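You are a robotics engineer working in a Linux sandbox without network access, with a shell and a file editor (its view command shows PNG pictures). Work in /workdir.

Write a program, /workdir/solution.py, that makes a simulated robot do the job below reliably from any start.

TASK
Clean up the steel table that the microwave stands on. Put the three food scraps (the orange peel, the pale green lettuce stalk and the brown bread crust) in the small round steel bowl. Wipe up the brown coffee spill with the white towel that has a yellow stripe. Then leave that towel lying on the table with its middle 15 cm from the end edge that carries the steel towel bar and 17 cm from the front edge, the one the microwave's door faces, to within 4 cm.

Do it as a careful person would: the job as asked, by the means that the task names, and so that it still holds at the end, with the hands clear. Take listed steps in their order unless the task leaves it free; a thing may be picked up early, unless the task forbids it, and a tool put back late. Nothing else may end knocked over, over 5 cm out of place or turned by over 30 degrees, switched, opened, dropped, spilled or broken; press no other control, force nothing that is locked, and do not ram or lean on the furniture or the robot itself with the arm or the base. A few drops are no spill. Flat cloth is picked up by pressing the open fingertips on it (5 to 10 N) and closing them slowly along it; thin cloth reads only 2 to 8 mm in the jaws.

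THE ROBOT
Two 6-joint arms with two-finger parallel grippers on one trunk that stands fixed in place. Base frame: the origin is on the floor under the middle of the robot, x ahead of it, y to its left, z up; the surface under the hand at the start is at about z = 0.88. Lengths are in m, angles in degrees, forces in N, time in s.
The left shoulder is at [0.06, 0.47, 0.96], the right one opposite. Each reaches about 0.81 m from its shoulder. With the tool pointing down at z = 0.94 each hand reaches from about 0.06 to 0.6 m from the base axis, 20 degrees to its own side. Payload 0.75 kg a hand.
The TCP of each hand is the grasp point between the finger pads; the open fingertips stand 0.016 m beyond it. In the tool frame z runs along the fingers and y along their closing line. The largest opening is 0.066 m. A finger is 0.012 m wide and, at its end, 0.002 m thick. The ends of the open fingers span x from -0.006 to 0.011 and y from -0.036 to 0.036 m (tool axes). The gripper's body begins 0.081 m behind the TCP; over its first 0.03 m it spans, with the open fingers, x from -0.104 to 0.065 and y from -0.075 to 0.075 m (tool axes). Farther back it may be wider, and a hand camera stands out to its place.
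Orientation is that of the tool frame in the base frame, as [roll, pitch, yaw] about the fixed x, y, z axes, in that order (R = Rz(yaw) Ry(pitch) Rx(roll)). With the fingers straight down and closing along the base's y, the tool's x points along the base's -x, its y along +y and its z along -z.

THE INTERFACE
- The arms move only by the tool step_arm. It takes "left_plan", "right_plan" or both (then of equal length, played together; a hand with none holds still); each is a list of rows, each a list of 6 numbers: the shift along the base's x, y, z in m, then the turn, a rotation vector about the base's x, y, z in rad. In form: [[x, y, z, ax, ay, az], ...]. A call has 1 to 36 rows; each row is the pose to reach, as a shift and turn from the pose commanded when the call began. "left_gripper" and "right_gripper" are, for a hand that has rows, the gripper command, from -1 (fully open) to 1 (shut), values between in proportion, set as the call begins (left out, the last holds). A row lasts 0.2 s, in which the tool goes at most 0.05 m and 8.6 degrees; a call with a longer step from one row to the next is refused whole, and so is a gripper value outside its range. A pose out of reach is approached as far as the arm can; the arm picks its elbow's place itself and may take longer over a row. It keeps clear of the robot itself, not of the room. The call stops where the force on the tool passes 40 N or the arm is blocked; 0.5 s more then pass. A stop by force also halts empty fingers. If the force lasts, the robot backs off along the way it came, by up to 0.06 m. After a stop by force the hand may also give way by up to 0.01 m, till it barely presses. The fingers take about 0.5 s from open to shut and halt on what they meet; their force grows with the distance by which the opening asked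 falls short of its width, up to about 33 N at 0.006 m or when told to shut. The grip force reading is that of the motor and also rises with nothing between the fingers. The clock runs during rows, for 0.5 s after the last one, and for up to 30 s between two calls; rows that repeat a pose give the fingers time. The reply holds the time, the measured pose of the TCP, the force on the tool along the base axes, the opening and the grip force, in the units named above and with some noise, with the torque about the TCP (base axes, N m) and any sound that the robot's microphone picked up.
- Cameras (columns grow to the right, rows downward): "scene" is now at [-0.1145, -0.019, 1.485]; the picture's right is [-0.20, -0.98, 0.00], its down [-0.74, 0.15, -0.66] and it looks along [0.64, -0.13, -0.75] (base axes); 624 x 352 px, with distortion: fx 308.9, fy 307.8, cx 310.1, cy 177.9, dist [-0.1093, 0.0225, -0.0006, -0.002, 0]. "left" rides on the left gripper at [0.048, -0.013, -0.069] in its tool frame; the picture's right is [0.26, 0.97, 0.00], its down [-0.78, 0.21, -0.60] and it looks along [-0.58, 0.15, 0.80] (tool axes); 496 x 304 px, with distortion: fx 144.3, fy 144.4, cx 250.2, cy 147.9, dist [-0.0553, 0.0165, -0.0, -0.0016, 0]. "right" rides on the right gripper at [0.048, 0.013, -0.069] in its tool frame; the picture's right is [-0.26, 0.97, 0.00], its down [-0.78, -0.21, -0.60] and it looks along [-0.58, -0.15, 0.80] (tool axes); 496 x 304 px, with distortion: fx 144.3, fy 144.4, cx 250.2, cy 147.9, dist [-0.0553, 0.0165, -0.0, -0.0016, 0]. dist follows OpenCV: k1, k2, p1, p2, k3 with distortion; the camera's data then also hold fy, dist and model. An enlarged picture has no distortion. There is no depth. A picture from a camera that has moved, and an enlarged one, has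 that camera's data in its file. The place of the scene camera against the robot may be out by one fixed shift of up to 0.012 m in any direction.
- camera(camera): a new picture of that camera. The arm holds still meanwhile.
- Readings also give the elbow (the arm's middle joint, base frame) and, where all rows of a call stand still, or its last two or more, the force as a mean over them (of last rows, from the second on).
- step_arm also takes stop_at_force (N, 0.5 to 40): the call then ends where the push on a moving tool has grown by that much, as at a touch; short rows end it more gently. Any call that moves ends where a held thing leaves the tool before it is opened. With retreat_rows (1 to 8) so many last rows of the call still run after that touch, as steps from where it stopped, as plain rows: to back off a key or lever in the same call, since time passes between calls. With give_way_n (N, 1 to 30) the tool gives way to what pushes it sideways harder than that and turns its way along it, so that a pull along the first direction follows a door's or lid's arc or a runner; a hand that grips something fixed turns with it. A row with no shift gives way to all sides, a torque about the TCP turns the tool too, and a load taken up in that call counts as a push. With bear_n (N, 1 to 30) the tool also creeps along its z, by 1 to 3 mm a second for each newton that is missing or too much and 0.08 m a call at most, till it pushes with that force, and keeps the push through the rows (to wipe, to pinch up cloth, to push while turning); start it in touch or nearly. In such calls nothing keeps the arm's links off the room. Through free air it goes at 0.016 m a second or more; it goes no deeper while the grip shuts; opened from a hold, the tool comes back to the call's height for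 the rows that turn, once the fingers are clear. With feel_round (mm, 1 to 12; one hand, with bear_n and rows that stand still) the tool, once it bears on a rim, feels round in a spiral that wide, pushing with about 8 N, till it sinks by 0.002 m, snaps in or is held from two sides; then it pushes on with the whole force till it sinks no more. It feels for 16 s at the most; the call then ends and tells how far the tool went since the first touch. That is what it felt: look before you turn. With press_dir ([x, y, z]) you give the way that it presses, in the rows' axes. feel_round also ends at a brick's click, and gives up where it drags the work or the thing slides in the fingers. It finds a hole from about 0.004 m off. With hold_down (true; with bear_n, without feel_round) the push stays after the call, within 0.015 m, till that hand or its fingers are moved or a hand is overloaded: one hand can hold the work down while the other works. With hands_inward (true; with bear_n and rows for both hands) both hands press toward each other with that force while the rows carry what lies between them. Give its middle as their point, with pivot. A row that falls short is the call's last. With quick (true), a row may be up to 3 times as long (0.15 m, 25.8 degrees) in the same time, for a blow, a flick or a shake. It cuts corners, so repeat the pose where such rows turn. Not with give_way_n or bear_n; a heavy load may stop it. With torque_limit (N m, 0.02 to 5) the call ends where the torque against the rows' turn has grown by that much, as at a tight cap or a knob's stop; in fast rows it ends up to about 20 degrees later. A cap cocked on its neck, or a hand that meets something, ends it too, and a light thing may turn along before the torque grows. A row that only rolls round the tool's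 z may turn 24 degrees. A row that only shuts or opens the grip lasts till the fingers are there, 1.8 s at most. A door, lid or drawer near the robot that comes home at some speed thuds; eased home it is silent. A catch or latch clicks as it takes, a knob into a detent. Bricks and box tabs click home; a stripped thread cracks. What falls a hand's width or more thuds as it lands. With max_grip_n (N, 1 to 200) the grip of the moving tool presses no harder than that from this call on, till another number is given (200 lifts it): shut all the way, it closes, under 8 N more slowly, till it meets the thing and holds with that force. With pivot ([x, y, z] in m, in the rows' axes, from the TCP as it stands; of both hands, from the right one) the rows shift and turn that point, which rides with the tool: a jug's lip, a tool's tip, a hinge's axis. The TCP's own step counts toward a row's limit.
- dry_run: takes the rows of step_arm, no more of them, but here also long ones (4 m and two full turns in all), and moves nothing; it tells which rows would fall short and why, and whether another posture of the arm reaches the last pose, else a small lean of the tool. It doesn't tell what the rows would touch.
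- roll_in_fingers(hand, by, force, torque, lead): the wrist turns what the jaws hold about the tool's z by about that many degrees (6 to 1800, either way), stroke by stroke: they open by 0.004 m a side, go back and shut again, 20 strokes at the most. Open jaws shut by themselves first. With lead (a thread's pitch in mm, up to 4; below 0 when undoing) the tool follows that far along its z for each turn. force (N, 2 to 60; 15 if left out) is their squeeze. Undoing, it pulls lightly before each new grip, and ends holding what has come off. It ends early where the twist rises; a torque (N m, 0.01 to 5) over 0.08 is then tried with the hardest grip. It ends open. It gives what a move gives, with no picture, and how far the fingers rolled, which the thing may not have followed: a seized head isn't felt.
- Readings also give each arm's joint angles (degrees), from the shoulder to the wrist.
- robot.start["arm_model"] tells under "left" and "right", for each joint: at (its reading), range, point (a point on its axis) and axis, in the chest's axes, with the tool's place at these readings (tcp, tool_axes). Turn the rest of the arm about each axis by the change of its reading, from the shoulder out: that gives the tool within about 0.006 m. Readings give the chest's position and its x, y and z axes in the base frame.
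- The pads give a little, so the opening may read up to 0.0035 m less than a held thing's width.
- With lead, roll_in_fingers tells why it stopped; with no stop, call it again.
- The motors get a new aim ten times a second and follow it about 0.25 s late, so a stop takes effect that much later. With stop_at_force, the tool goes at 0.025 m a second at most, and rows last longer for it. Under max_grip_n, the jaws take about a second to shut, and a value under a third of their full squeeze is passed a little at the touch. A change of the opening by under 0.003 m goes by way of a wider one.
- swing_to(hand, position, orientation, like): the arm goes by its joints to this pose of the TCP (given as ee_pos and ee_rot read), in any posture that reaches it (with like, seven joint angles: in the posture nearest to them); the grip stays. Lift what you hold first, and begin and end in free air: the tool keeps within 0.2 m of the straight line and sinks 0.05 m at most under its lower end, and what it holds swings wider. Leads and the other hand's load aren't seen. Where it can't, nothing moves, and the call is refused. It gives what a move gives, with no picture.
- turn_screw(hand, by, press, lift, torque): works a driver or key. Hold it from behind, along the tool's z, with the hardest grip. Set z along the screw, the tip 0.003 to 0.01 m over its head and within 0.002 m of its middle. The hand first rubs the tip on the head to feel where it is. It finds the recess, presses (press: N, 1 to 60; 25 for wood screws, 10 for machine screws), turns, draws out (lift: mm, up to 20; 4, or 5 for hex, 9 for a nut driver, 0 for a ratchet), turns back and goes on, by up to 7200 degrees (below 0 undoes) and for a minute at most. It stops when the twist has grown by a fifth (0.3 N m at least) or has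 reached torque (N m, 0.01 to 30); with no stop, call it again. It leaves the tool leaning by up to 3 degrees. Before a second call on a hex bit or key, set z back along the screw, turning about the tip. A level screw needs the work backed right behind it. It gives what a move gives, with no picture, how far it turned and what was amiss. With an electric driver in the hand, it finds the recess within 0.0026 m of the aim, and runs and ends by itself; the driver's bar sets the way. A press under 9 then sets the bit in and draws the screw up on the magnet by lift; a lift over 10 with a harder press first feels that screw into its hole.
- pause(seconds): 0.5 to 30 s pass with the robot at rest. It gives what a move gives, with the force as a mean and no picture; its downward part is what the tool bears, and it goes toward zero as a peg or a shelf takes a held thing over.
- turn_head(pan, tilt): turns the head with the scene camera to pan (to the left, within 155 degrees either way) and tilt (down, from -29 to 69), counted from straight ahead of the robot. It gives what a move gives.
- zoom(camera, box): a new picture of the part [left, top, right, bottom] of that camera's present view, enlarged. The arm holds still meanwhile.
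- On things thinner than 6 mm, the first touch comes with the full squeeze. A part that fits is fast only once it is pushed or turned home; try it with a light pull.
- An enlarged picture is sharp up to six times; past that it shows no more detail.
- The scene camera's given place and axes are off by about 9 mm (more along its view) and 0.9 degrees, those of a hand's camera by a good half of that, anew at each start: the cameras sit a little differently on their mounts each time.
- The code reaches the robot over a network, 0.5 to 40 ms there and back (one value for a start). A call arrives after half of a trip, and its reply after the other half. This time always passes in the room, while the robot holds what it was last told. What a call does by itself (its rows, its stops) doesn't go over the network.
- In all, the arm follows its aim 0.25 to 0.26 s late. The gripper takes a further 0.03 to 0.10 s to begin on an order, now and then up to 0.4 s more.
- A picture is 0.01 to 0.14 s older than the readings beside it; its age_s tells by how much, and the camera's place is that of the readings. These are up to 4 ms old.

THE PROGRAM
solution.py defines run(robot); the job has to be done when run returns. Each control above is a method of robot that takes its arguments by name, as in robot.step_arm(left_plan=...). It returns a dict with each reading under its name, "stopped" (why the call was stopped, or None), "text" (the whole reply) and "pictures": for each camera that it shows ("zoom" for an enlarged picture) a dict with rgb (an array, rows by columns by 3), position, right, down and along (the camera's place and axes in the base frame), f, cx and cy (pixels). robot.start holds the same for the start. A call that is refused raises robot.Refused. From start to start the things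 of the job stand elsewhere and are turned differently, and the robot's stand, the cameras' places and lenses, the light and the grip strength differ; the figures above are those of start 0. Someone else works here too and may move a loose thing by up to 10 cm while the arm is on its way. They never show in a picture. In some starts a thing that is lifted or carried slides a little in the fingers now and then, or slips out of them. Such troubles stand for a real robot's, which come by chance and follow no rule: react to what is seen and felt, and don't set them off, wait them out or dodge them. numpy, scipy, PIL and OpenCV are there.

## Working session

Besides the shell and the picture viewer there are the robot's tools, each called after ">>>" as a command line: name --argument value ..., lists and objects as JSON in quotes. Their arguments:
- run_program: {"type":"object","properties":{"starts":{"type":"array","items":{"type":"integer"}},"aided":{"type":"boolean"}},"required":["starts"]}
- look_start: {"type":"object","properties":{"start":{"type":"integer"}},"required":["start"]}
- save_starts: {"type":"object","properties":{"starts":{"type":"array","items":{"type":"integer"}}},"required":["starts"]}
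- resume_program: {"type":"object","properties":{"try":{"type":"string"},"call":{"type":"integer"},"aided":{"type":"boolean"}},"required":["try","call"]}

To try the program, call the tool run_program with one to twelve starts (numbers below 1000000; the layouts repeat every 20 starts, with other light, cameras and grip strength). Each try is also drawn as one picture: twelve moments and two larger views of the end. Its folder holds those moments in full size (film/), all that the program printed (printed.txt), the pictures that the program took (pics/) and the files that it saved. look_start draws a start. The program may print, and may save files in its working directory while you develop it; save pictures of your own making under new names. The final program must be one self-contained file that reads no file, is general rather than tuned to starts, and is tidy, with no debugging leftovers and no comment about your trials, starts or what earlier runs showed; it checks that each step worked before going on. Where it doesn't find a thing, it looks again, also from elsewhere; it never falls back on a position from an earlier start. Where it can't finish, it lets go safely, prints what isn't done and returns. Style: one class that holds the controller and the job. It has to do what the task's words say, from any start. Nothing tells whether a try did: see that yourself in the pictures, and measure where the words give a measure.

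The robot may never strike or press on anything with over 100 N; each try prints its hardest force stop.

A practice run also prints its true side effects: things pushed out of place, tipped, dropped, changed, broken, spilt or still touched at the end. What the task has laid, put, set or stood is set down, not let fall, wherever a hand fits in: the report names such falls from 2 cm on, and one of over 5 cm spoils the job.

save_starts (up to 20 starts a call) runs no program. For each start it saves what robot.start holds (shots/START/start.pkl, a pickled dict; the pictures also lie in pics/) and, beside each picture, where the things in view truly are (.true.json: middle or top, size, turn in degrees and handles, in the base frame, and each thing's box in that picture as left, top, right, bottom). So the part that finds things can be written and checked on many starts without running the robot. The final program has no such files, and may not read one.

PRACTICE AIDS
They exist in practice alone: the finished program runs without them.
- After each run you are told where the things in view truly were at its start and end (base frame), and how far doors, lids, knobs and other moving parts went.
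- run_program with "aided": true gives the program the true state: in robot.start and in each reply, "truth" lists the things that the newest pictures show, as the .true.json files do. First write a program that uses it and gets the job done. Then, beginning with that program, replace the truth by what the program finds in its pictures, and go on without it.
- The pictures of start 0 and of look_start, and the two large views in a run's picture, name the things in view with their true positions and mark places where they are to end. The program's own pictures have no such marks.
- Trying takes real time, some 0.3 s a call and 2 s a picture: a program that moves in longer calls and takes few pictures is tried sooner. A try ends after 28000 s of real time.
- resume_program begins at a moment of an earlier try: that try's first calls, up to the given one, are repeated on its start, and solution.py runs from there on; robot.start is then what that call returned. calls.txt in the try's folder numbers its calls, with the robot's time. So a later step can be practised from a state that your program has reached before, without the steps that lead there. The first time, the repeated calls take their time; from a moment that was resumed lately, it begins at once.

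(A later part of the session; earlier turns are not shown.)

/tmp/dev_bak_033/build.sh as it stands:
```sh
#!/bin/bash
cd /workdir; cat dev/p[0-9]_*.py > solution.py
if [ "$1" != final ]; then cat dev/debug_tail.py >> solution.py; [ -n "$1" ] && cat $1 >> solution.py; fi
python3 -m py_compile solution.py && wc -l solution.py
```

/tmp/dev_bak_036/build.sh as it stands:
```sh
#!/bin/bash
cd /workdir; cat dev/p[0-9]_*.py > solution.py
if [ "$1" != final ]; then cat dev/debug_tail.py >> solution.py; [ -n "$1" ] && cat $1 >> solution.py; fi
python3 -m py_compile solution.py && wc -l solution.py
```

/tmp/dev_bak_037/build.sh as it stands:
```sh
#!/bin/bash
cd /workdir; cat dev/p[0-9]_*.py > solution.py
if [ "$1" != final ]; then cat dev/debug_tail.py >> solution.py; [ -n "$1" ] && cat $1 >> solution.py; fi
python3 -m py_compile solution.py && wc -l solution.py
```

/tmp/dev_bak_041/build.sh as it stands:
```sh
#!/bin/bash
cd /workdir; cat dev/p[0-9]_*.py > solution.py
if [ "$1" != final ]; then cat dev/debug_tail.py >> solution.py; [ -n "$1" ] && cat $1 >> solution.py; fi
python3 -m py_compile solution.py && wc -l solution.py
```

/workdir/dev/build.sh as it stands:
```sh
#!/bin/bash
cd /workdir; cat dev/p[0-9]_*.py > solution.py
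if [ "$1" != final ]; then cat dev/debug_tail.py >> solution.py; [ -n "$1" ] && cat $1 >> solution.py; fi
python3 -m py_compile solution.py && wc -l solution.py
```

>>> run_program --starts '[737,797,718,817,800,802,805,809,813,814,816,819]' --aided true

```text
start 737: the program ran to its end; ended at 499 s after 316 calls; force stops 0; side effects: none; picture: runs/045_start737/film.png
truly, at the start (base frame, m): orange peel middle [0.523, -0.049, 0.887], turned -171.0 degrees; soup bowl middle [0.701, 0.106, 0.906], turned 138.0 degrees; lettuce stalk middle [0.528, -0.137, 0.888], turned 31.0 degrees; bread crust middle [0.721, -0.148, 0.889], turned -41.0 degrees; yellow-striped bar towel middle [0.425, -0.208, 0.884], its own corners [[0.415, -0.094, 0.881], [0.409, -0.098, 0.883], [0.414, -0.102, 0.884], [0.42, -0.104, 0.885]], 26% lying open
truly, at the end (base frame, m): orange peel middle [0.696, 0.112, 0.894], turned -31.0 degrees; soup bowl middle [0.698, 0.109, 0.906], turned 138.0 degrees; lettuce stalk middle [0.7, 0.118, 0.909], turned 150.0 degrees; bread crust middle [0.681, 0.095, 0.91], turned 49.0 degrees; yellow-striped bar towel middle [0.479, -0.214, 0.886], its own corners [[0.494, -0.109, 0.881], [0.488, -0.112, 0.883], [0.493, -0.125, 0.884], [0.467, -0.109, 0.881]], 25% lying open; microwave table top [0.833, -0.182, 0.88], turned -135.0 degrees
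truly, parts that move: microwave time dial turns from 0 (shut) to 330 (open) degrees: 0 at the start, 0 to 0 on the way, 0 at the end; microwave start button slides from 0 (shut) to 2 (open) mm: -0 at the start, -0 to -0 on the way, -0 at the end; microwave stop button slides from 0 (shut) to 2 (open) mm: -0 at the start, -0 to -0 on the way, -0 at the end; microwave door turns from 0 (shut) to 100 (open) degrees: 0 at the start, 0 to 0 on the way, 0 at the end; microwave turntable turns from 0 (shut) to 90 (open) degrees: 0 at the start, 0 to 0 on the way, 0 at the end
Looking again, because a scrap is no longer where it was.
Done: putting the scraps in the bowl.
Done: leaving the bowl in its place.
Done: wiping up the spill.
Done: laying the towel in its place.
real 898 sim 498.8 calls 316

start 797: the program ran to its end; ended at 438 s after 270 calls; force stops 0; side effects: none; picture: runs/045_start797/film.png
truly, at the start (base frame, m): orange peel middle [0.523, -0.049, 0.887], turned -171.0 degrees; soup bowl middle [0.701, 0.106, 0.906], turned 138.0 degrees; lettuce stalk middle [0.528, -0.137, 0.888], turned 31.0 degrees; bread crust middle [0.721, -0.148, 0.889], turned -41.0 degrees; yellow-striped bar towel middle [0.425, -0.208, 0.884], its own corners [[0.415, -0.094, 0.881], [0.409, -0.098, 0.883], [0.414, -0.102, 0.884], [0.42, -0.104, 0.885]], 26% lying open
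truly, at the end (base frame, m): orange peel middle [0.691, 0.1, 0.894], turned 156.0 degrees; soup bowl middle [0.696, 0.104, 0.906], turned 142.0 degrees; lettuce stalk middle [0.685, 0.117, 0.909], turned 148.0 degrees; bread crust middle [0.677, 0.084, 0.912], turned 48.0 degrees; yellow-striped bar towel middle [0.49, -0.215, 0.884], its own corners [[0.496, -0.102, 0.881], [0.489, -0.105, 0.883], [0.494, -0.11, 0.884], [0.494, -0.111, 0.886]], 27% lying open; microwave table top [0.833, -0.182, 0.88], turned -135.0 degrees
truly, parts that move: microwave time dial turns from 0 (shut) to 330 (open) degrees: 0 at the start, 0 to 0 on the way, 0 at the end; microwave start button slides from 0 (shut) to 2 (open) mm: -0 at the start, -0 to -0 on the way, -0 at the end; microwave stop button slides from 0 (shut) to 2 (open) mm: -0 at the start, -0 to -0 on the way, -0 at the end; microwave door turns from 0 (shut) to 100 (open) degrees: 0 at the start, 0 to 0 on the way, 0 at the end; microwave turntable turns from 0 (shut) to 90 (open) degrees: 0 at the start, 0 to 0 on the way, 0 at the end
Done: putting the scraps in the bowl.
Done: leaving the bowl in its place.
Done: wiping up the spill.
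Done: laying the towel in its place.
real 789 sim 438.1 calls 270

start 718: the program ran to its end; ended at 460 s after 272 calls; force stops 0; side effects: none; picture: runs/045_start718/film.png
truly, at the start (base frame, m): orange peel middle [0.322, -0.192, 0.887], turned 24.0 degrees; soup bowl middle [0.4, 0.09, 0.906], turned 85.0 degrees; lettuce stalk middle [0.406, -0.179, 0.888], turned -43.0 degrees; bread crust middle [0.539, 0.063, 0.889], turned 55.0 degrees; yellow-striped bar towel middle [0.348, -0.297, 0.884], its own corners [[0.26, -0.223, 0.881], [0.259, -0.23, 0.883], [0.265, -0.23, 0.884], [0.271, -0.226, 0.885]], 26% lying open; oil bottle lid middle [0.43, 0.63, 1.083], turned -90.0 degrees; hot sauce bottle lid middle [0.5, 0.53, 1.083], turned -90.0 degrees; oil bottle middle [0.43, 0.63, 0.984], turned -90.0 degrees; hot sauce bottle middle [0.5, 0.53, 0.984], turned -90.0 degrees; microwave time dial middle [0.563, -0.038, 1.037], turned to 0.0 degrees (shut 0.0, open 330.0); microwave start button middle [0.572, -0.06, 0.929], slid to -0.0 (shut 0.0, open 0.002); microwave door middle [0.588, 0.206, 1.031], turned to 0.0 degrees (shut 0.0, open 100.0); dip cup middle [0.37, 0.8, 0.898], turned -90.0 degrees; microwave stop button middle [0.572, -0.016, 0.929], slid to -0.0 (shut 0.0, open 0.002)
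truly, at the end (base frame, m): orange peel middle [0.409, 0.072, 0.906], turned 56.0 degrees; soup bowl middle [0.395, 0.087, 0.906], turned 94.0 degrees; lettuce stalk middle [0.39, 0.097, 0.899], turned 80.0 degrees; bread crust middle [0.422, 0.065, 0.917], turned 58.0 degrees; yellow-striped bar towel middle [0.397, -0.256, 0.886], its own corners [[0.32, -0.164, 0.881], [0.316, -0.18, 0.882], [0.321, -0.181, 0.884], [0.347, -0.186, 0.886]], 27% lying open; microwave table top [0.618, 0.01, 0.88], turned -90.0 degrees; oil bottle lid middle [0.43, 0.63, 1.083], turned -90.0 degrees; oil bottle middle [0.43, 0.63, 0.984], turned -90.0 degrees; dip cup middle [0.37, 0.8, 0.898], turned -90.0 degrees; hot sauce bottle lid middle [0.5, 0.53, 1.083], turned -90.0 degrees; dip cup middle [0.37, 0.9, 0.898], turned -90.0 degrees; hot sauce bottle middle [0.5, 0.53, 0.984], turned -90.0 degrees
truly, parts that move: microwave time dial turns from 0 (shut) to 330 (open) degrees: 0 at the start, 0 to 0 on the way, 0 at the end; microwave start button slides from 0 (shut) to 2 (open) mm: -0 at the start, -0 to -0 on the way, -0 at the end; microwave door turns from 0 (shut) to 100 (open) degrees: 0 at the start, 0 to 0 on the way, 0 at the end; microwave stop button slides from 0 (shut) to 2 (open) mm: -0 at the start, -0 to -0 on the way, -0 at the end; microwave turntable turns from 0 (shut) to 90 (open) degrees: 0 at the start, 0 to 0 on the way, 0 at the end
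Looking again, because a scrap is no longer where it was.
Done: putting the scraps in the bowl.
Done: leaving the bowl in its place.
Done: wiping up the spill.
Done: laying the towel in its place.
real 826 sim 459.6 calls 272

start 817: the program ran to its end; ended at 443 s after 275 calls; force stops 0; side effects: none; picture: runs/045_start817/film.png
truly, at the start (base frame, m): orange peel middle [0.523, -0.049, 0.887], turned -171.0 degrees; soup bowl middle [0.701, 0.106, 0.906], turned 138.0 degrees; lettuce stalk middle [0.528, -0.137, 0.888], turned 31.0 degrees; bread crust middle [0.721, -0.148, 0.889], turned -41.0 degrees; yellow-striped bar towel middle [0.425, -0.208, 0.884], its own corners [[0.415, -0.094, 0.881], [0.409, -0.098, 0.883], [0.414, -0.102, 0.884], [0.42, -0.104, 0.885]], 26% lying open
truly, at the end (base frame, m): orange peel middle [0.685, 0.11, 0.894], turned -112.0 degrees; soup bowl middle [0.692, 0.106, 0.906], turned 140.0 degrees; lettuce stalk middle [0.676, 0.116, 0.909], turned 156.0 degrees; bread crust middle [0.705, 0.133, 0.912], turned 62.0 degrees; yellow-striped bar towel middle [0.487, -0.214, 0.884], its own corners [[0.481, -0.101, 0.881], [0.475, -0.105, 0.883], [0.479, -0.109, 0.884], [0.486, -0.11, 0.885]], 27% lying open; microwave table top [0.833, -0.182, 0.88], turned -135.0 degrees
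truly, parts that move: microwave time dial turns from 0 (shut) to 330 (open) degrees: 0 at the start, 0 to 0 on the way, 0 at the end; microwave start button slides from 0 (shut) to 2 (open) mm: -0 at the start, -0 to -0 on the way, -0 at the end; microwave stop button slides from 0 (shut) to 2 (open) mm: -0 at the start, -0 to -0 on the way, -0 at the end; microwave door turns from 0 (shut) to 100 (open) degrees: 0 at the start, 0 to 0 on the way, 0 at the end; microwave turntable turns from 0 (shut) to 90 (open) degrees: 0 at the start, 0 to 0 on the way, 0 at the end
Looking again, because what the right hand held slipped out.
Done: putting the scraps in the bowl.
Done: leaving the bowl in its place.
Done: wiping up the spill.
Done: laying the towel in its place.
real 817 sim 442.9 calls 275

start 800: the program ran to its end; ended at 417 s after 262 calls; force stops 0; side effects: none; picture: runs/045_start800/film.png
truly, at the start (base frame, m): orange peel middle [0.47, -0.028, 0.887], turned 31.0 degrees; soup bowl middle [0.718, 0.151, 0.906], turned 8.0 degrees; lettuce stalk middle [0.639, -0.181, 0.888], turned -2.0 degrees; bread crust middle [0.602, -0.088, 0.889], turned -134.0 degrees; yellow-striped bar towel middle [0.425, -0.208, 0.884], its own corners [[0.415, -0.094, 0.881], [0.409, -0.098, 0.883], [0.414, -0.102, 0.884], [0.42, -0.104, 0.885]], 26% lying open; microwave time dial middle [0.76, -0.177, 1.037], turned to 0.0 degrees (shut 0.0, open 330.0); microwave start button middle [0.75, -0.199, 0.929], slid to -0.0 (shut 0.0, open 0.002)
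truly, at the end (base frame, m): orange peel middle [0.699, 0.159, 0.898], turned 62.0 degrees; soup bowl middle [0.716, 0.15, 0.906], turned 9.0 degrees; lettuce stalk middle [0.69, 0.162, 0.92], turned 153.0 degrees; bread crust middle [0.722, 0.134, 0.907], turned -32.0 degrees; yellow-striped bar towel middle [0.483, -0.213, 0.884], its own corners [[0.468, -0.098, 0.881], [0.462, -0.102, 0.882], [0.49, -0.119, 0.884], [0.489, -0.113, 0.886]], 27% lying open; microwave table top [0.833, -0.182, 0.88], turned -135.0 degrees
truly, parts that move: microwave time dial turns from 0 (shut) to 330 (open) degrees: 0 at the start, 0 to 0 on the way, 0 at the end; microwave start button slides from 0 (shut) to 2 (open) mm: -0 at the start, -0 to -0 on the way, -0 at the end; microwave stop button slides from 0 (shut) to 2 (open) mm: -0 at the start, -0 to -0 on the way, -0 at the end; microwave door turns from 0 (shut) to 100 (open) degrees: 0 at the start, 0 to 0 on the way, 0 at the end; microwave turntable turns from 0 (shut) to 90 (open) degrees: 0 at the start, 0 to 0 on the way, 0 at the end
Done: putting the scraps in the bowl.
Done: leaving the bowl in its place.
Done: wiping up the spill.
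Done: laying the towel in its place.
real 745 sim 417.4 calls 262

start 802: the program ran to its end; ended at 376 s after 231 calls; force stops 0; side effects: none; picture: runs/045_start802/film.png
truly, at the start (base frame, m): orange peel middle [0.319, -0.229, 0.887], turned 33.0 degrees; soup bowl middle [0.287, 0.044, 0.906], turned 95.0 degrees; lettuce stalk middle [0.451, -0.113, 0.888], turned 46.0 degrees; bread crust middle [0.454, -0.224, 0.889], turned -178.0 degrees; yellow-striped bar towel middle [0.348, -0.397, 0.884], its own corners [[0.26, -0.323, 0.881], [0.259, -0.33, 0.883], [0.265, -0.33, 0.884], [0.27, -0.326, 0.885]], 26% lying open; oil bottle lid middle [0.43, 0.53, 1.083], turned -90.0 degrees; hot sauce bottle lid middle [0.5, 0.43, 1.083], turned -90.0 degrees; oil bottle middle [0.43, 0.53, 0.984], turned -90.0 degrees; hot sauce bottle middle [0.5, 0.43, 0.984], turned -90.0 degrees; dip cup middle [0.37, 0.7, 0.898], turned -90.0 degrees; microwave time dial middle [0.563, -0.139, 1.037], turned to 0.0 degrees (shut 0.0, open 330.0); microwave start button middle [0.572, -0.161, 0.929], slid to -0.0 (shut 0.0, open 0.002); dip cup middle [0.37, 0.8, 0.898], turned -90.0 degrees; microwave stop button middle [0.572, -0.117, 0.929], slid to -0.0 (shut 0.0, open 0.002)
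truly, at the end (base frame, m): orange peel middle [0.312, 0.029, 0.911], turned 64.0 degrees; soup bowl middle [0.285, 0.045, 0.906], turned 95.0 degrees; lettuce stalk middle [0.278, 0.034, 0.909], turned 73.0 degrees; bread crust middle [0.288, 0.068, 0.902], turned -108.0 degrees; yellow-striped bar towel middle [0.4, -0.344, 0.884], its own corners [[0.33, -0.251, 0.881], [0.324, -0.264, 0.883], [0.33, -0.264, 0.884], [0.335, -0.264, 0.886]], 27% lying open; oil bottle lid middle [0.43, 0.53, 1.083], turned -90.0 degrees; dip cup middle [0.37, 0.7, 0.898], turned -90.0 degrees; dip cup middle [0.37, 0.8, 0.898], turned -90.0 degrees; oil bottle middle [0.43, 0.53, 0.984], turned -90.0 degrees; dip cup middle [0.37, 0.9, 0.898], turned -90.0 degrees
truly, parts that move: microwave time dial turns from 0 (shut) to 330 (open) degrees: 0 at the start, 0 to 0 on the way, 0 at the end; microwave start button slides from 0 (shut) to 2 (open) mm: -0 at the start, -0 to -0 on the way, -0 at the end; microwave stop button slides from 0 (shut) to 2 (open) mm: -0 at the start, -0 to -0 on the way, -0 at the end; microwave door turns from 0 (shut) to 100 (open) degrees: 0 at the start, 0 to 0 on the way, 0 at the end; microwave turntable turns from 0 (shut) to 90 (open) degrees: 0 at the start, 0 to 0 on the way, 0 at the end
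Looking again, because a scrap is no longer where it was.
Done: putting the scraps in the bowl.
Done: leaving the bowl in its place.
Done: wiping up the spill.
Done: laying the towel in its place.
real 673 sim 375.8 calls 231

start 805: the program ran to its end; ended at 433 s after 260 calls; force stops 0; side effects: none; picture: runs/045_start805/film.png
truly, at the start (base frame, m): orange peel middle [0.426, -0.004, 0.887], turned 21.0 degrees; soup bowl middle [0.701, 0.136, 0.906], turned -47.0 degrees; lettuce stalk middle [0.568, -0.173, 0.888], turned -171.0 degrees; bread crust middle [0.66, -0.054, 0.889], turned -20.0 degrees; yellow-striped bar towel middle [0.39, -0.173, 0.884], its own corners [[0.38, -0.058, 0.881], [0.374, -0.063, 0.883], [0.379, -0.067, 0.884], [0.385, -0.068, 0.885]], 26% lying open; microwave time dial middle [0.724, -0.142, 1.037], turned to 0.0 degrees (shut 0.0, open 330.0)
truly, at the end (base frame, m): orange peel middle [0.683, 0.133, 0.894], turned -25.0 degrees; soup bowl middle [0.687, 0.129, 0.906], turned -50.0 degrees; lettuce stalk middle [0.676, 0.103, 0.902], turned -25.0 degrees; bread crust middle [0.673, 0.135, 0.913], turned 65.0 degrees; yellow-striped bar towel middle [0.453, -0.183, 0.884], its own corners [[0.458, -0.071, 0.881], [0.453, -0.074, 0.883], [0.457, -0.079, 0.884], [0.454, -0.079, 0.885]], 27% lying open; microwave table top [0.798, -0.147, 0.88], turned -135.0 degrees
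truly, parts that move: microwave time dial turns from 0 (shut) to 330 (open) degrees: 0 at the start, 0 to 0 on the way, 0 at the end; microwave start button slides from 0 (shut) to 2 (open) mm: -0 at the start, -0 to -0 on the way, -0 at the end; microwave stop button slides from 0 (shut) to 2 (open) mm: -0 at the start, -0 to -0 on the way, -0 at the end; microwave door turns from 0 (shut) to 100 (open) degrees: 0 at the start, 0 to 0 on the way, 0 at the end; microwave turntable turns from 0 (shut) to 90 (open) degrees: 0 at the start, 0 to 0 on the way, 0 at the end
Done: putting the scraps in the bowl.
Done: leaving the bowl in its place.
Done: wiping up the spill.
Done: laying the towel in its place.
real 782 sim 432.6 calls 260

start 809: the program ran to its end; ended at 421 s after 259 calls; force stops 1, the hardest at 40 N; side effects: none; picture: runs/045_start809/film.png
truly, at the start (base frame, m): orange peel middle [0.301, -0.254, 0.887], turned -169.0 degrees; soup bowl middle [0.406, 0.006, 0.906], turned -128.0 degrees; lettuce stalk middle [0.405, -0.268, 0.888], turned -18.0 degrees; bread crust middle [0.487, -0.193, 0.889], turned -104.0 degrees; yellow-striped bar towel middle [0.348, -0.397, 0.884], its own corners [[0.26, -0.323, 0.881], [0.259, -0.33, 0.883], [0.265, -0.33, 0.884], [0.27, -0.326, 0.885]], 26% lying open; oil bottle lid middle [0.43, 0.53, 1.083], turned -90.0 degrees; hot sauce bottle lid middle [0.5, 0.43, 1.083], turned -90.0 degrees; oil bottle middle [0.43, 0.53, 0.984], turned -90.0 degrees; hot sauce bottle middle [0.5, 0.43, 0.984], turned -90.0 degrees; dip cup middle [0.37, 0.7, 0.898], turned -90.0 degrees; microwave time dial middle [0.563, -0.139, 1.037], turned to 0.0 degrees (shut 0.0, open 330.0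); microwave start button middle [0.572, -0.161, 0.929], slid to -0.0 (shut 0.0, open 0.002); dip cup middle [0.37, 0.8, 0.898], turned -90.0 degrees; microwave stop button middle [0.572, -0.117, 0.929], slid to -0.0 (shut 0.0, open 0.002)
truly, at the end (base frame, m): orange peel middle [0.394, 0.021, 0.908], turned -141.0 degrees; soup bowl middle [0.414, 0.001, 0.906], turned -123.0 degrees; lettuce stalk middle [0.422, -0.003, 0.895], turned 68.0 degrees; bread crust middle [0.401, -0.028, 0.912], turned -123.0 degrees; yellow-striped bar towel middle [0.4, -0.35, 0.885], its own corners [[0.322, -0.263, 0.881], [0.32, -0.276, 0.883], [0.328, -0.273, 0.884], [0.337, -0.271, 0.886]], 26% lying open; oil bottle lid middle [0.43, 0.53, 1.083], turned -90.0 degrees; dip cup middle [0.37, 0.7, 0.898], turned -90.0 degrees; dip cup middle [0.37, 0.8, 0.898], turned -90.0 degrees; oil bottle middle [0.43, 0.53, 0.984], turned -90.0 degrees; dip cup middle [0.37, 0.9, 0.898], turned -90.0 degrees
truly, parts that move: microwave time dial turns from 0 (shut) to 330 (open) degrees: 0 at the start, 0 to 0 on the way, 0 at the end; microwave start button slides from 0 (shut) to 2 (open) mm: -0 at the start, -0 to -0 on the way, -0 at the end; microwave stop button slides from 0 (shut) to 2 (open) mm: -0 at the start, -0 to -0 on the way, -0 at the end; microwave door turns from 0 (shut) to 100 (open) degrees: 0 at the start, 0 to 0 on the way, 0 at the end; microwave turntable turns from 0 (shut) to 90 (open) degrees: 0 at the start, 0 to 0 on the way, 0 at the end
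Looking again, because a scrap is no longer where it was.
Looking again, because the bowl is no longer where it was.
Done: putting the scraps in the bowl.
Done: leaving the bowl in its place.
Done: wiping up the spill.
Done: laying the towel in its place.
real 778 sim 421.2 calls 259

start 813: the program ran to its end; ended at 353 s after 211 calls; force stops 0; side effects: none; picture: runs/045_start813/film.png
truly, at the start (base frame, m): orange peel middle [0.331, -0.182, 0.887], turned 97.0 degrees; soup bowl middle [0.463, 0.097, 0.906], turned -38.0 degrees; lettuce stalk middle [0.463, -0.119, 0.888], turned -30.0 degrees; bread crust middle [0.434, -0.04, 0.889], turned -55.0 degrees; yellow-striped bar towel middle [0.398, -0.347, 0.884], its own corners [[0.31, -0.273, 0.881], [0.309, -0.28, 0.883], [0.315, -0.28, 0.884], [0.321, -0.276, 0.885]], 26% lying open; oil bottle lid middle [0.48, 0.58, 1.083], turned -90.0 degrees; hot sauce bottle lid middle [0.55, 0.48, 1.083], turned -90.0 degrees; oil bottle middle [0.48, 0.58, 0.984], turned -90.0 degrees; hot sauce bottle middle [0.55, 0.48, 0.984], turned -90.0 degrees; dip cup middle [0.42, 0.75, 0.898], turned -90.0 degrees; microwave time dial middle [0.613, -0.088, 1.037], turned to 0.0 degrees (shut 0.0, open 330.0)
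truly, at the end (base frame, m): orange peel middle [0.458, 0.09, 0.894], turned 125.0 degrees; soup bowl middle [0.462, 0.095, 0.906], turned -38.0 degrees; lettuce stalk middle [0.469, 0.122, 0.906], turned -25.0 degrees; bread crust middle [0.453, 0.076, 0.91], turned -35.0 degrees; yellow-striped bar towel middle [0.443, -0.306, 0.884], its own corners [[0.374, -0.214, 0.881], [0.372, -0.218, 0.882], [0.378, -0.219, 0.884], [0.381, -0.225, 0.886]], 27% lying open; oil bottle lid middle [0.48, 0.58, 1.083], turned -90.0 degrees; dip cup middle [0.42, 0.75, 0.898], turned -90.0 degrees; oil bottle middle [0.48, 0.58, 0.984], turned -90.0 degrees
truly, parts that move: microwave time dial turns from 0 (shut) to 330 (open) degrees: 0 at the start, 0 to 0 on the way, 0 at the end; microwave door turns from 0 (shut) to 100 (open) degrees: 0 at the start, 0 to 0 on the way, 0 at the end; microwave stop button slides from 0 (shut) to 2 (open) mm: -0 at the start, -0 to -0 on the way, -0 at the end; microwave start button slides from 0 (shut) to 2 (open) mm: -0 at the start, -0 to -0 on the way, -0 at the end; microwave turntable turns from 0 (shut) to 90 (open) degrees: 0 at the start, 0 to 0 on the way, 0 at the end
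Looking again, because a scrap is no longer where it was.
Done: putting the scraps in the bowl.
Done: leaving the bowl in its place.
Done: wiping up the spill.
Done: laying the towel in its place.
real 676 sim 352.7 calls 211

start 814: the program ran to its end; ended at 385 s after 243 calls; force stops 0; side effects: none; picture: runs/045_start814/film.png
truly, at the start (base frame, m): orange peel middle [0.305, -0.16, 0.887], turned -102.0 degrees; soup bowl middle [0.33, 0.182, 0.906], turned -15.0 degrees; lettuce stalk middle [0.401, -0.151, 0.888], turned 160.0 degrees; bread crust middle [0.462, 0.084, 0.889], turned -137.0 degrees; yellow-striped bar towel middle [0.348, -0.297, 0.884], its own corners [[0.26, -0.223, 0.881], [0.259, -0.23, 0.883], [0.265, -0.23, 0.884], [0.27, -0.226, 0.885]], 26% lying open; hot sauce bottle lid middle [0.5, 0.53, 1.083], turned -90.0 degrees; oil bottle lid middle [0.43, 0.63, 1.083], turned -90.0 degrees; hot sauce bottle middle [0.5, 0.53, 0.984], turned -90.0 degrees; oil bottle middle [0.43, 0.63, 0.984], turned -90.0 degrees; microwave door middle [0.588, 0.206, 1.031], turned to 0.0 degrees (shut 0.0, open 100.0); microwave time dial middle [0.563, -0.039, 1.037], turned to 0.0 degrees (shut 0.0, open 330.0); dip cup middle [0.37, 0.8, 0.898], turned -90.0 degrees; microwave start button middle [0.572, -0.061, 0.929], slid to -0.0 (shut 0.0, open 0.002); microwave stop button middle [0.572, -0.017, 0.929], slid to -0.0 (shut 0.0, open 0.002)
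truly, at the end (base frame, m): orange peel middle [0.322, 0.19, 0.899], turned -43.0 degrees; soup bowl middle [0.338, 0.179, 0.906], turned -19.0 degrees; lettuce stalk middle [0.359, 0.164, 0.92], turned 140.0 degrees; bread crust middle [0.347, 0.169, 0.907], turned 126.0 degrees; yellow-striped bar towel middle [0.394, -0.247, 0.885], its own corners [[0.324, -0.155, 0.881], [0.318, -0.167, 0.883], [0.324, -0.167, 0.884], [0.329, -0.168, 0.886]], 26% lying open; oil bottle lid middle [0.43, 0.63, 1.083], turned -90.0 degrees; oil bottle middle [0.43, 0.63, 0.984], turned -90.0 degrees; dip cup middle [0.37, 0.8, 0.898], turned -90.0 degrees; hot sauce bottle lid middle [0.5, 0.53, 1.083], turned -90.0 degrees; dip cup middle [0.37, 0.9, 0.898], turned -90.0 degrees; hot sauce bottle middle [0.5, 0.53, 0.984], turned -90.0 degrees
truly, parts that move: microwave door turns from 0 (shut) to 100 (open) degrees: 0 at the start, 0 to 0 on the way, 0 at the end; microwave time dial turns from 0 (shut) to 330 (open) degrees: 0 at the start, 0 to 0 on the way, 0 at the end; microwave start button slides from 0 (shut) to 2 (open) mm: -0 at the start, -0 to -0 on the way, -0 at the end; microwave stop button slides from 0 (shut) to 2 (open) mm: -0 at the start, -0 to -0 on the way, -0 at the end; microwave turntable turns from 0 (shut) to 90 (open) degrees: 0 at the start, 0 to 0 on the way, 0 at the end
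Done: putting the scraps in the bowl.
Done: leaving the bowl in its place.
Done: wiping up the spill.
Done: laying the towel in its place.
real 777 sim 385.3 calls 243

start 816: the program ran to its end; ended at 355 s after 214 calls; force stops 0; side effects: none; picture: runs/045_start816/film.png
truly, at the start (base frame, m): orange peel middle [0.407, -0.118, 0.887], turned -179.0 degrees; soup bowl middle [0.308, 0.057, 0.906], turned -103.0 degrees; lettuce stalk middle [0.378, -0.236, 0.888], turned -109.0 degrees; bread crust middle [0.473, 0.064, 0.889], turned -37.0 degrees; yellow-striped bar towel middle [0.348, -0.397, 0.884], its own corners [[0.26, -0.323, 0.881], [0.259, -0.33, 0.883], [0.265, -0.33, 0.884], [0.27, -0.326, 0.885]], 26% lying open; oil bottle lid middle [0.43, 0.53, 1.083], turned -90.0 degrees; hot sauce bottle lid middle [0.5, 0.43, 1.083], turned -90.0 degrees; oil bottle middle [0.43, 0.53, 0.984], turned -90.0 degrees; hot sauce bottle middle [0.5, 0.43, 0.984], turned -90.0 degrees; dip cup middle [0.37, 0.7, 0.898], turned -90.0 degrees; microwave time dial middle [0.563, -0.139, 1.037], turned to 0.0 degrees (shut 0.0, open 330.0); dip cup middle [0.37, 0.8, 0.898], turned -90.0 degrees; microwave start button middle [0.572, -0.161, 0.929], slid to -0.0 (shut 0.0, open 0.002); microwave door middle [0.588, 0.106, 1.031], turned to 0.0 degrees (shut 0.0, open 100.0); microwave stop button middle [0.572, -0.117, 0.929], slid to -0.0 (shut 0.0, open 0.002)
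truly, at the end (base frame, m): orange peel middle [0.308, 0.086, 0.91], turned -79.0 degrees; soup bowl middle [0.308, 0.058, 0.906], turned -103.0 degrees; lettuce stalk middle [0.301, 0.047, 0.92], turned -164.0 degrees; bread crust middle [0.314, 0.052, 0.896], turned -59.0 degrees; yellow-striped bar towel middle [0.388, -0.358, 0.884], its own corners [[0.317, -0.268, 0.881], [0.315, -0.273, 0.882], [0.321, -0.275, 0.884], [0.322, -0.282, 0.886]], 27% lying open; oil bottle lid middle [0.43, 0.53, 1.083], turned -90.0 degrees; dip cup middle [0.37, 0.7, 0.898], turned -90.0 degrees; oil bottle middle [0.43, 0.53, 0.984], turned -90.0 degrees
truly, parts that move: microwave time dial turns from 0 (shut) to 330 (open) degrees: 0 at the start, 0 to 0 on the way, 0 at the end; microwave start button slides from 0 (shut) to 2 (open) mm: -0 at the start, -0 to -0 on the way, -0 at the end; microwave door turns from 0 (shut) to 100 (open) degrees: 0 at the start, 0 to 0 on the way, 0 at the end; microwave stop button slides from 0 (shut) to 2 (open) mm: -0 at the start, -0 to -0 on the way, -0 at the end; microwave turntable turns from 0 (shut) to 90 (open) degrees: 0 at the start, 0 to 0 on the way, 0 at the end
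Looking again, because a scrap is no longer where it was.
Done: putting the scraps in the bowl.
Done: leaving the bowl in its place.
Done: wiping up the spill.
Done: laying the towel in its place.
real 707 sim 355.0 calls 214

start 819: the program ran to its end; ended at 512 s after 321 calls; force stops 0; side effects: none; picture: runs/045_start819/film.png
truly, at the start (base frame, m): orange peel middle [0.291, 0.062, 0.887], turned 15.0 degrees; soup bowl middle [0.38, 0.226, 0.906], turned 11.0 degrees; lettuce stalk middle [0.359, 0.015, 0.888], turned 95.0 degrees; bread crust middle [0.427, 0.073, 0.889], turned -164.0 degrees; yellow-striped bar towel middle [0.348, -0.297, 0.884], its own corners [[0.26, -0.223, 0.881], [0.259, -0.23, 0.883], [0.265, -0.23, 0.884], [0.271, -0.226, 0.885]], 26% lying open; microwave table top [0.618, 0.01, 0.88], turned -90.0 degrees; microwave time dial middle [0.563, -0.038, 1.037], turned to 0.0 degrees (shut 0.0, open 330.0); microwave door middle [0.588, 0.206, 1.031], turned to 0.0 degrees (shut 0.0, open 100.0); microwave stop button middle [0.572, -0.016, 0.929], slid to -0.0 (shut 0.0, open 0.002); microwave start button middle [0.572, -0.06, 0.929], slid to -0.0 (shut 0.0, open 0.002)
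truly, at the end (base frame, m): orange peel middle [0.403, 0.234, 0.906], turned -58.0 degrees; soup bowl middle [0.38, 0.226, 0.906], turned 11.0 degrees; lettuce stalk middle [0.373, 0.201, 0.901], turned 168.0 degrees; bread crust middle [0.363, 0.236, 0.912], turned -126.0 degrees; yellow-striped bar towel middle [0.398, -0.246, 0.886], its own corners [[0.335, -0.147, 0.881], [0.323, -0.18, 0.882], [0.328, -0.181, 0.885], [0.332, -0.18, 0.886]], 27% lying open; oil bottle lid middle [0.43, 0.63, 1.083], turned -90.0 degrees; oil bottle middle [0.43, 0.63, 0.984], turned -90.0 degrees; dip cup middle [0.37, 0.8, 0.898], turned -90.0 degrees; hot sauce bottle lid middle [0.5, 0.53, 1.083], turned -90.0 degrees; hot sauce bottle middle [0.5, 0.53, 0.984], turned -90.0 degrees
truly, parts that move: microwave time dial turns from 0 (shut) to 330 (open) degrees: 0 at the start, 0 to 0 on the way, 0 at the end; microwave door turns from 0 (shut) to 100 (open) degrees: 0 at the start, 0 to 0 on the way, 0 at the end; microwave stop button slides from 0 (shut) to 2 (open) mm: -0 at the start, -0 to -0 on the way, -0 at the end; microwave start button slides from 0 (shut) to 2 (open) mm: -0 at the start, -0 to -0 on the way, -0 at the end; microwave turntable turns from 0 (shut) to 90 (open) degrees: 0 at the start, 0 to 0 on the way, 0 at the end
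Looking again, because the bowl is no longer where it was.
Looking again, because the bowl is no longer where it was.
Done: putting the scraps in the bowl.
Done: leaving the bowl in its place.
Done: wiping up the spill.
Done: laying the towel in its place.
real 872 sim 511.9 calls 321
```

```bash
cd /workdir && dev/build.sh final && wc -l solution.py && awk 'length>120' solution.py | head; grep -n -i "debug\|truth\|open(\|imwrite\|pickle" solution.py | head; python3 -c "import ast;ast.parse(open('solution.py').read())"; ls runs | tail -5
```

```text
1543 solution.py
1543 solution.py
045_start813
045_start814
045_start816
045_start817
045_start819
```

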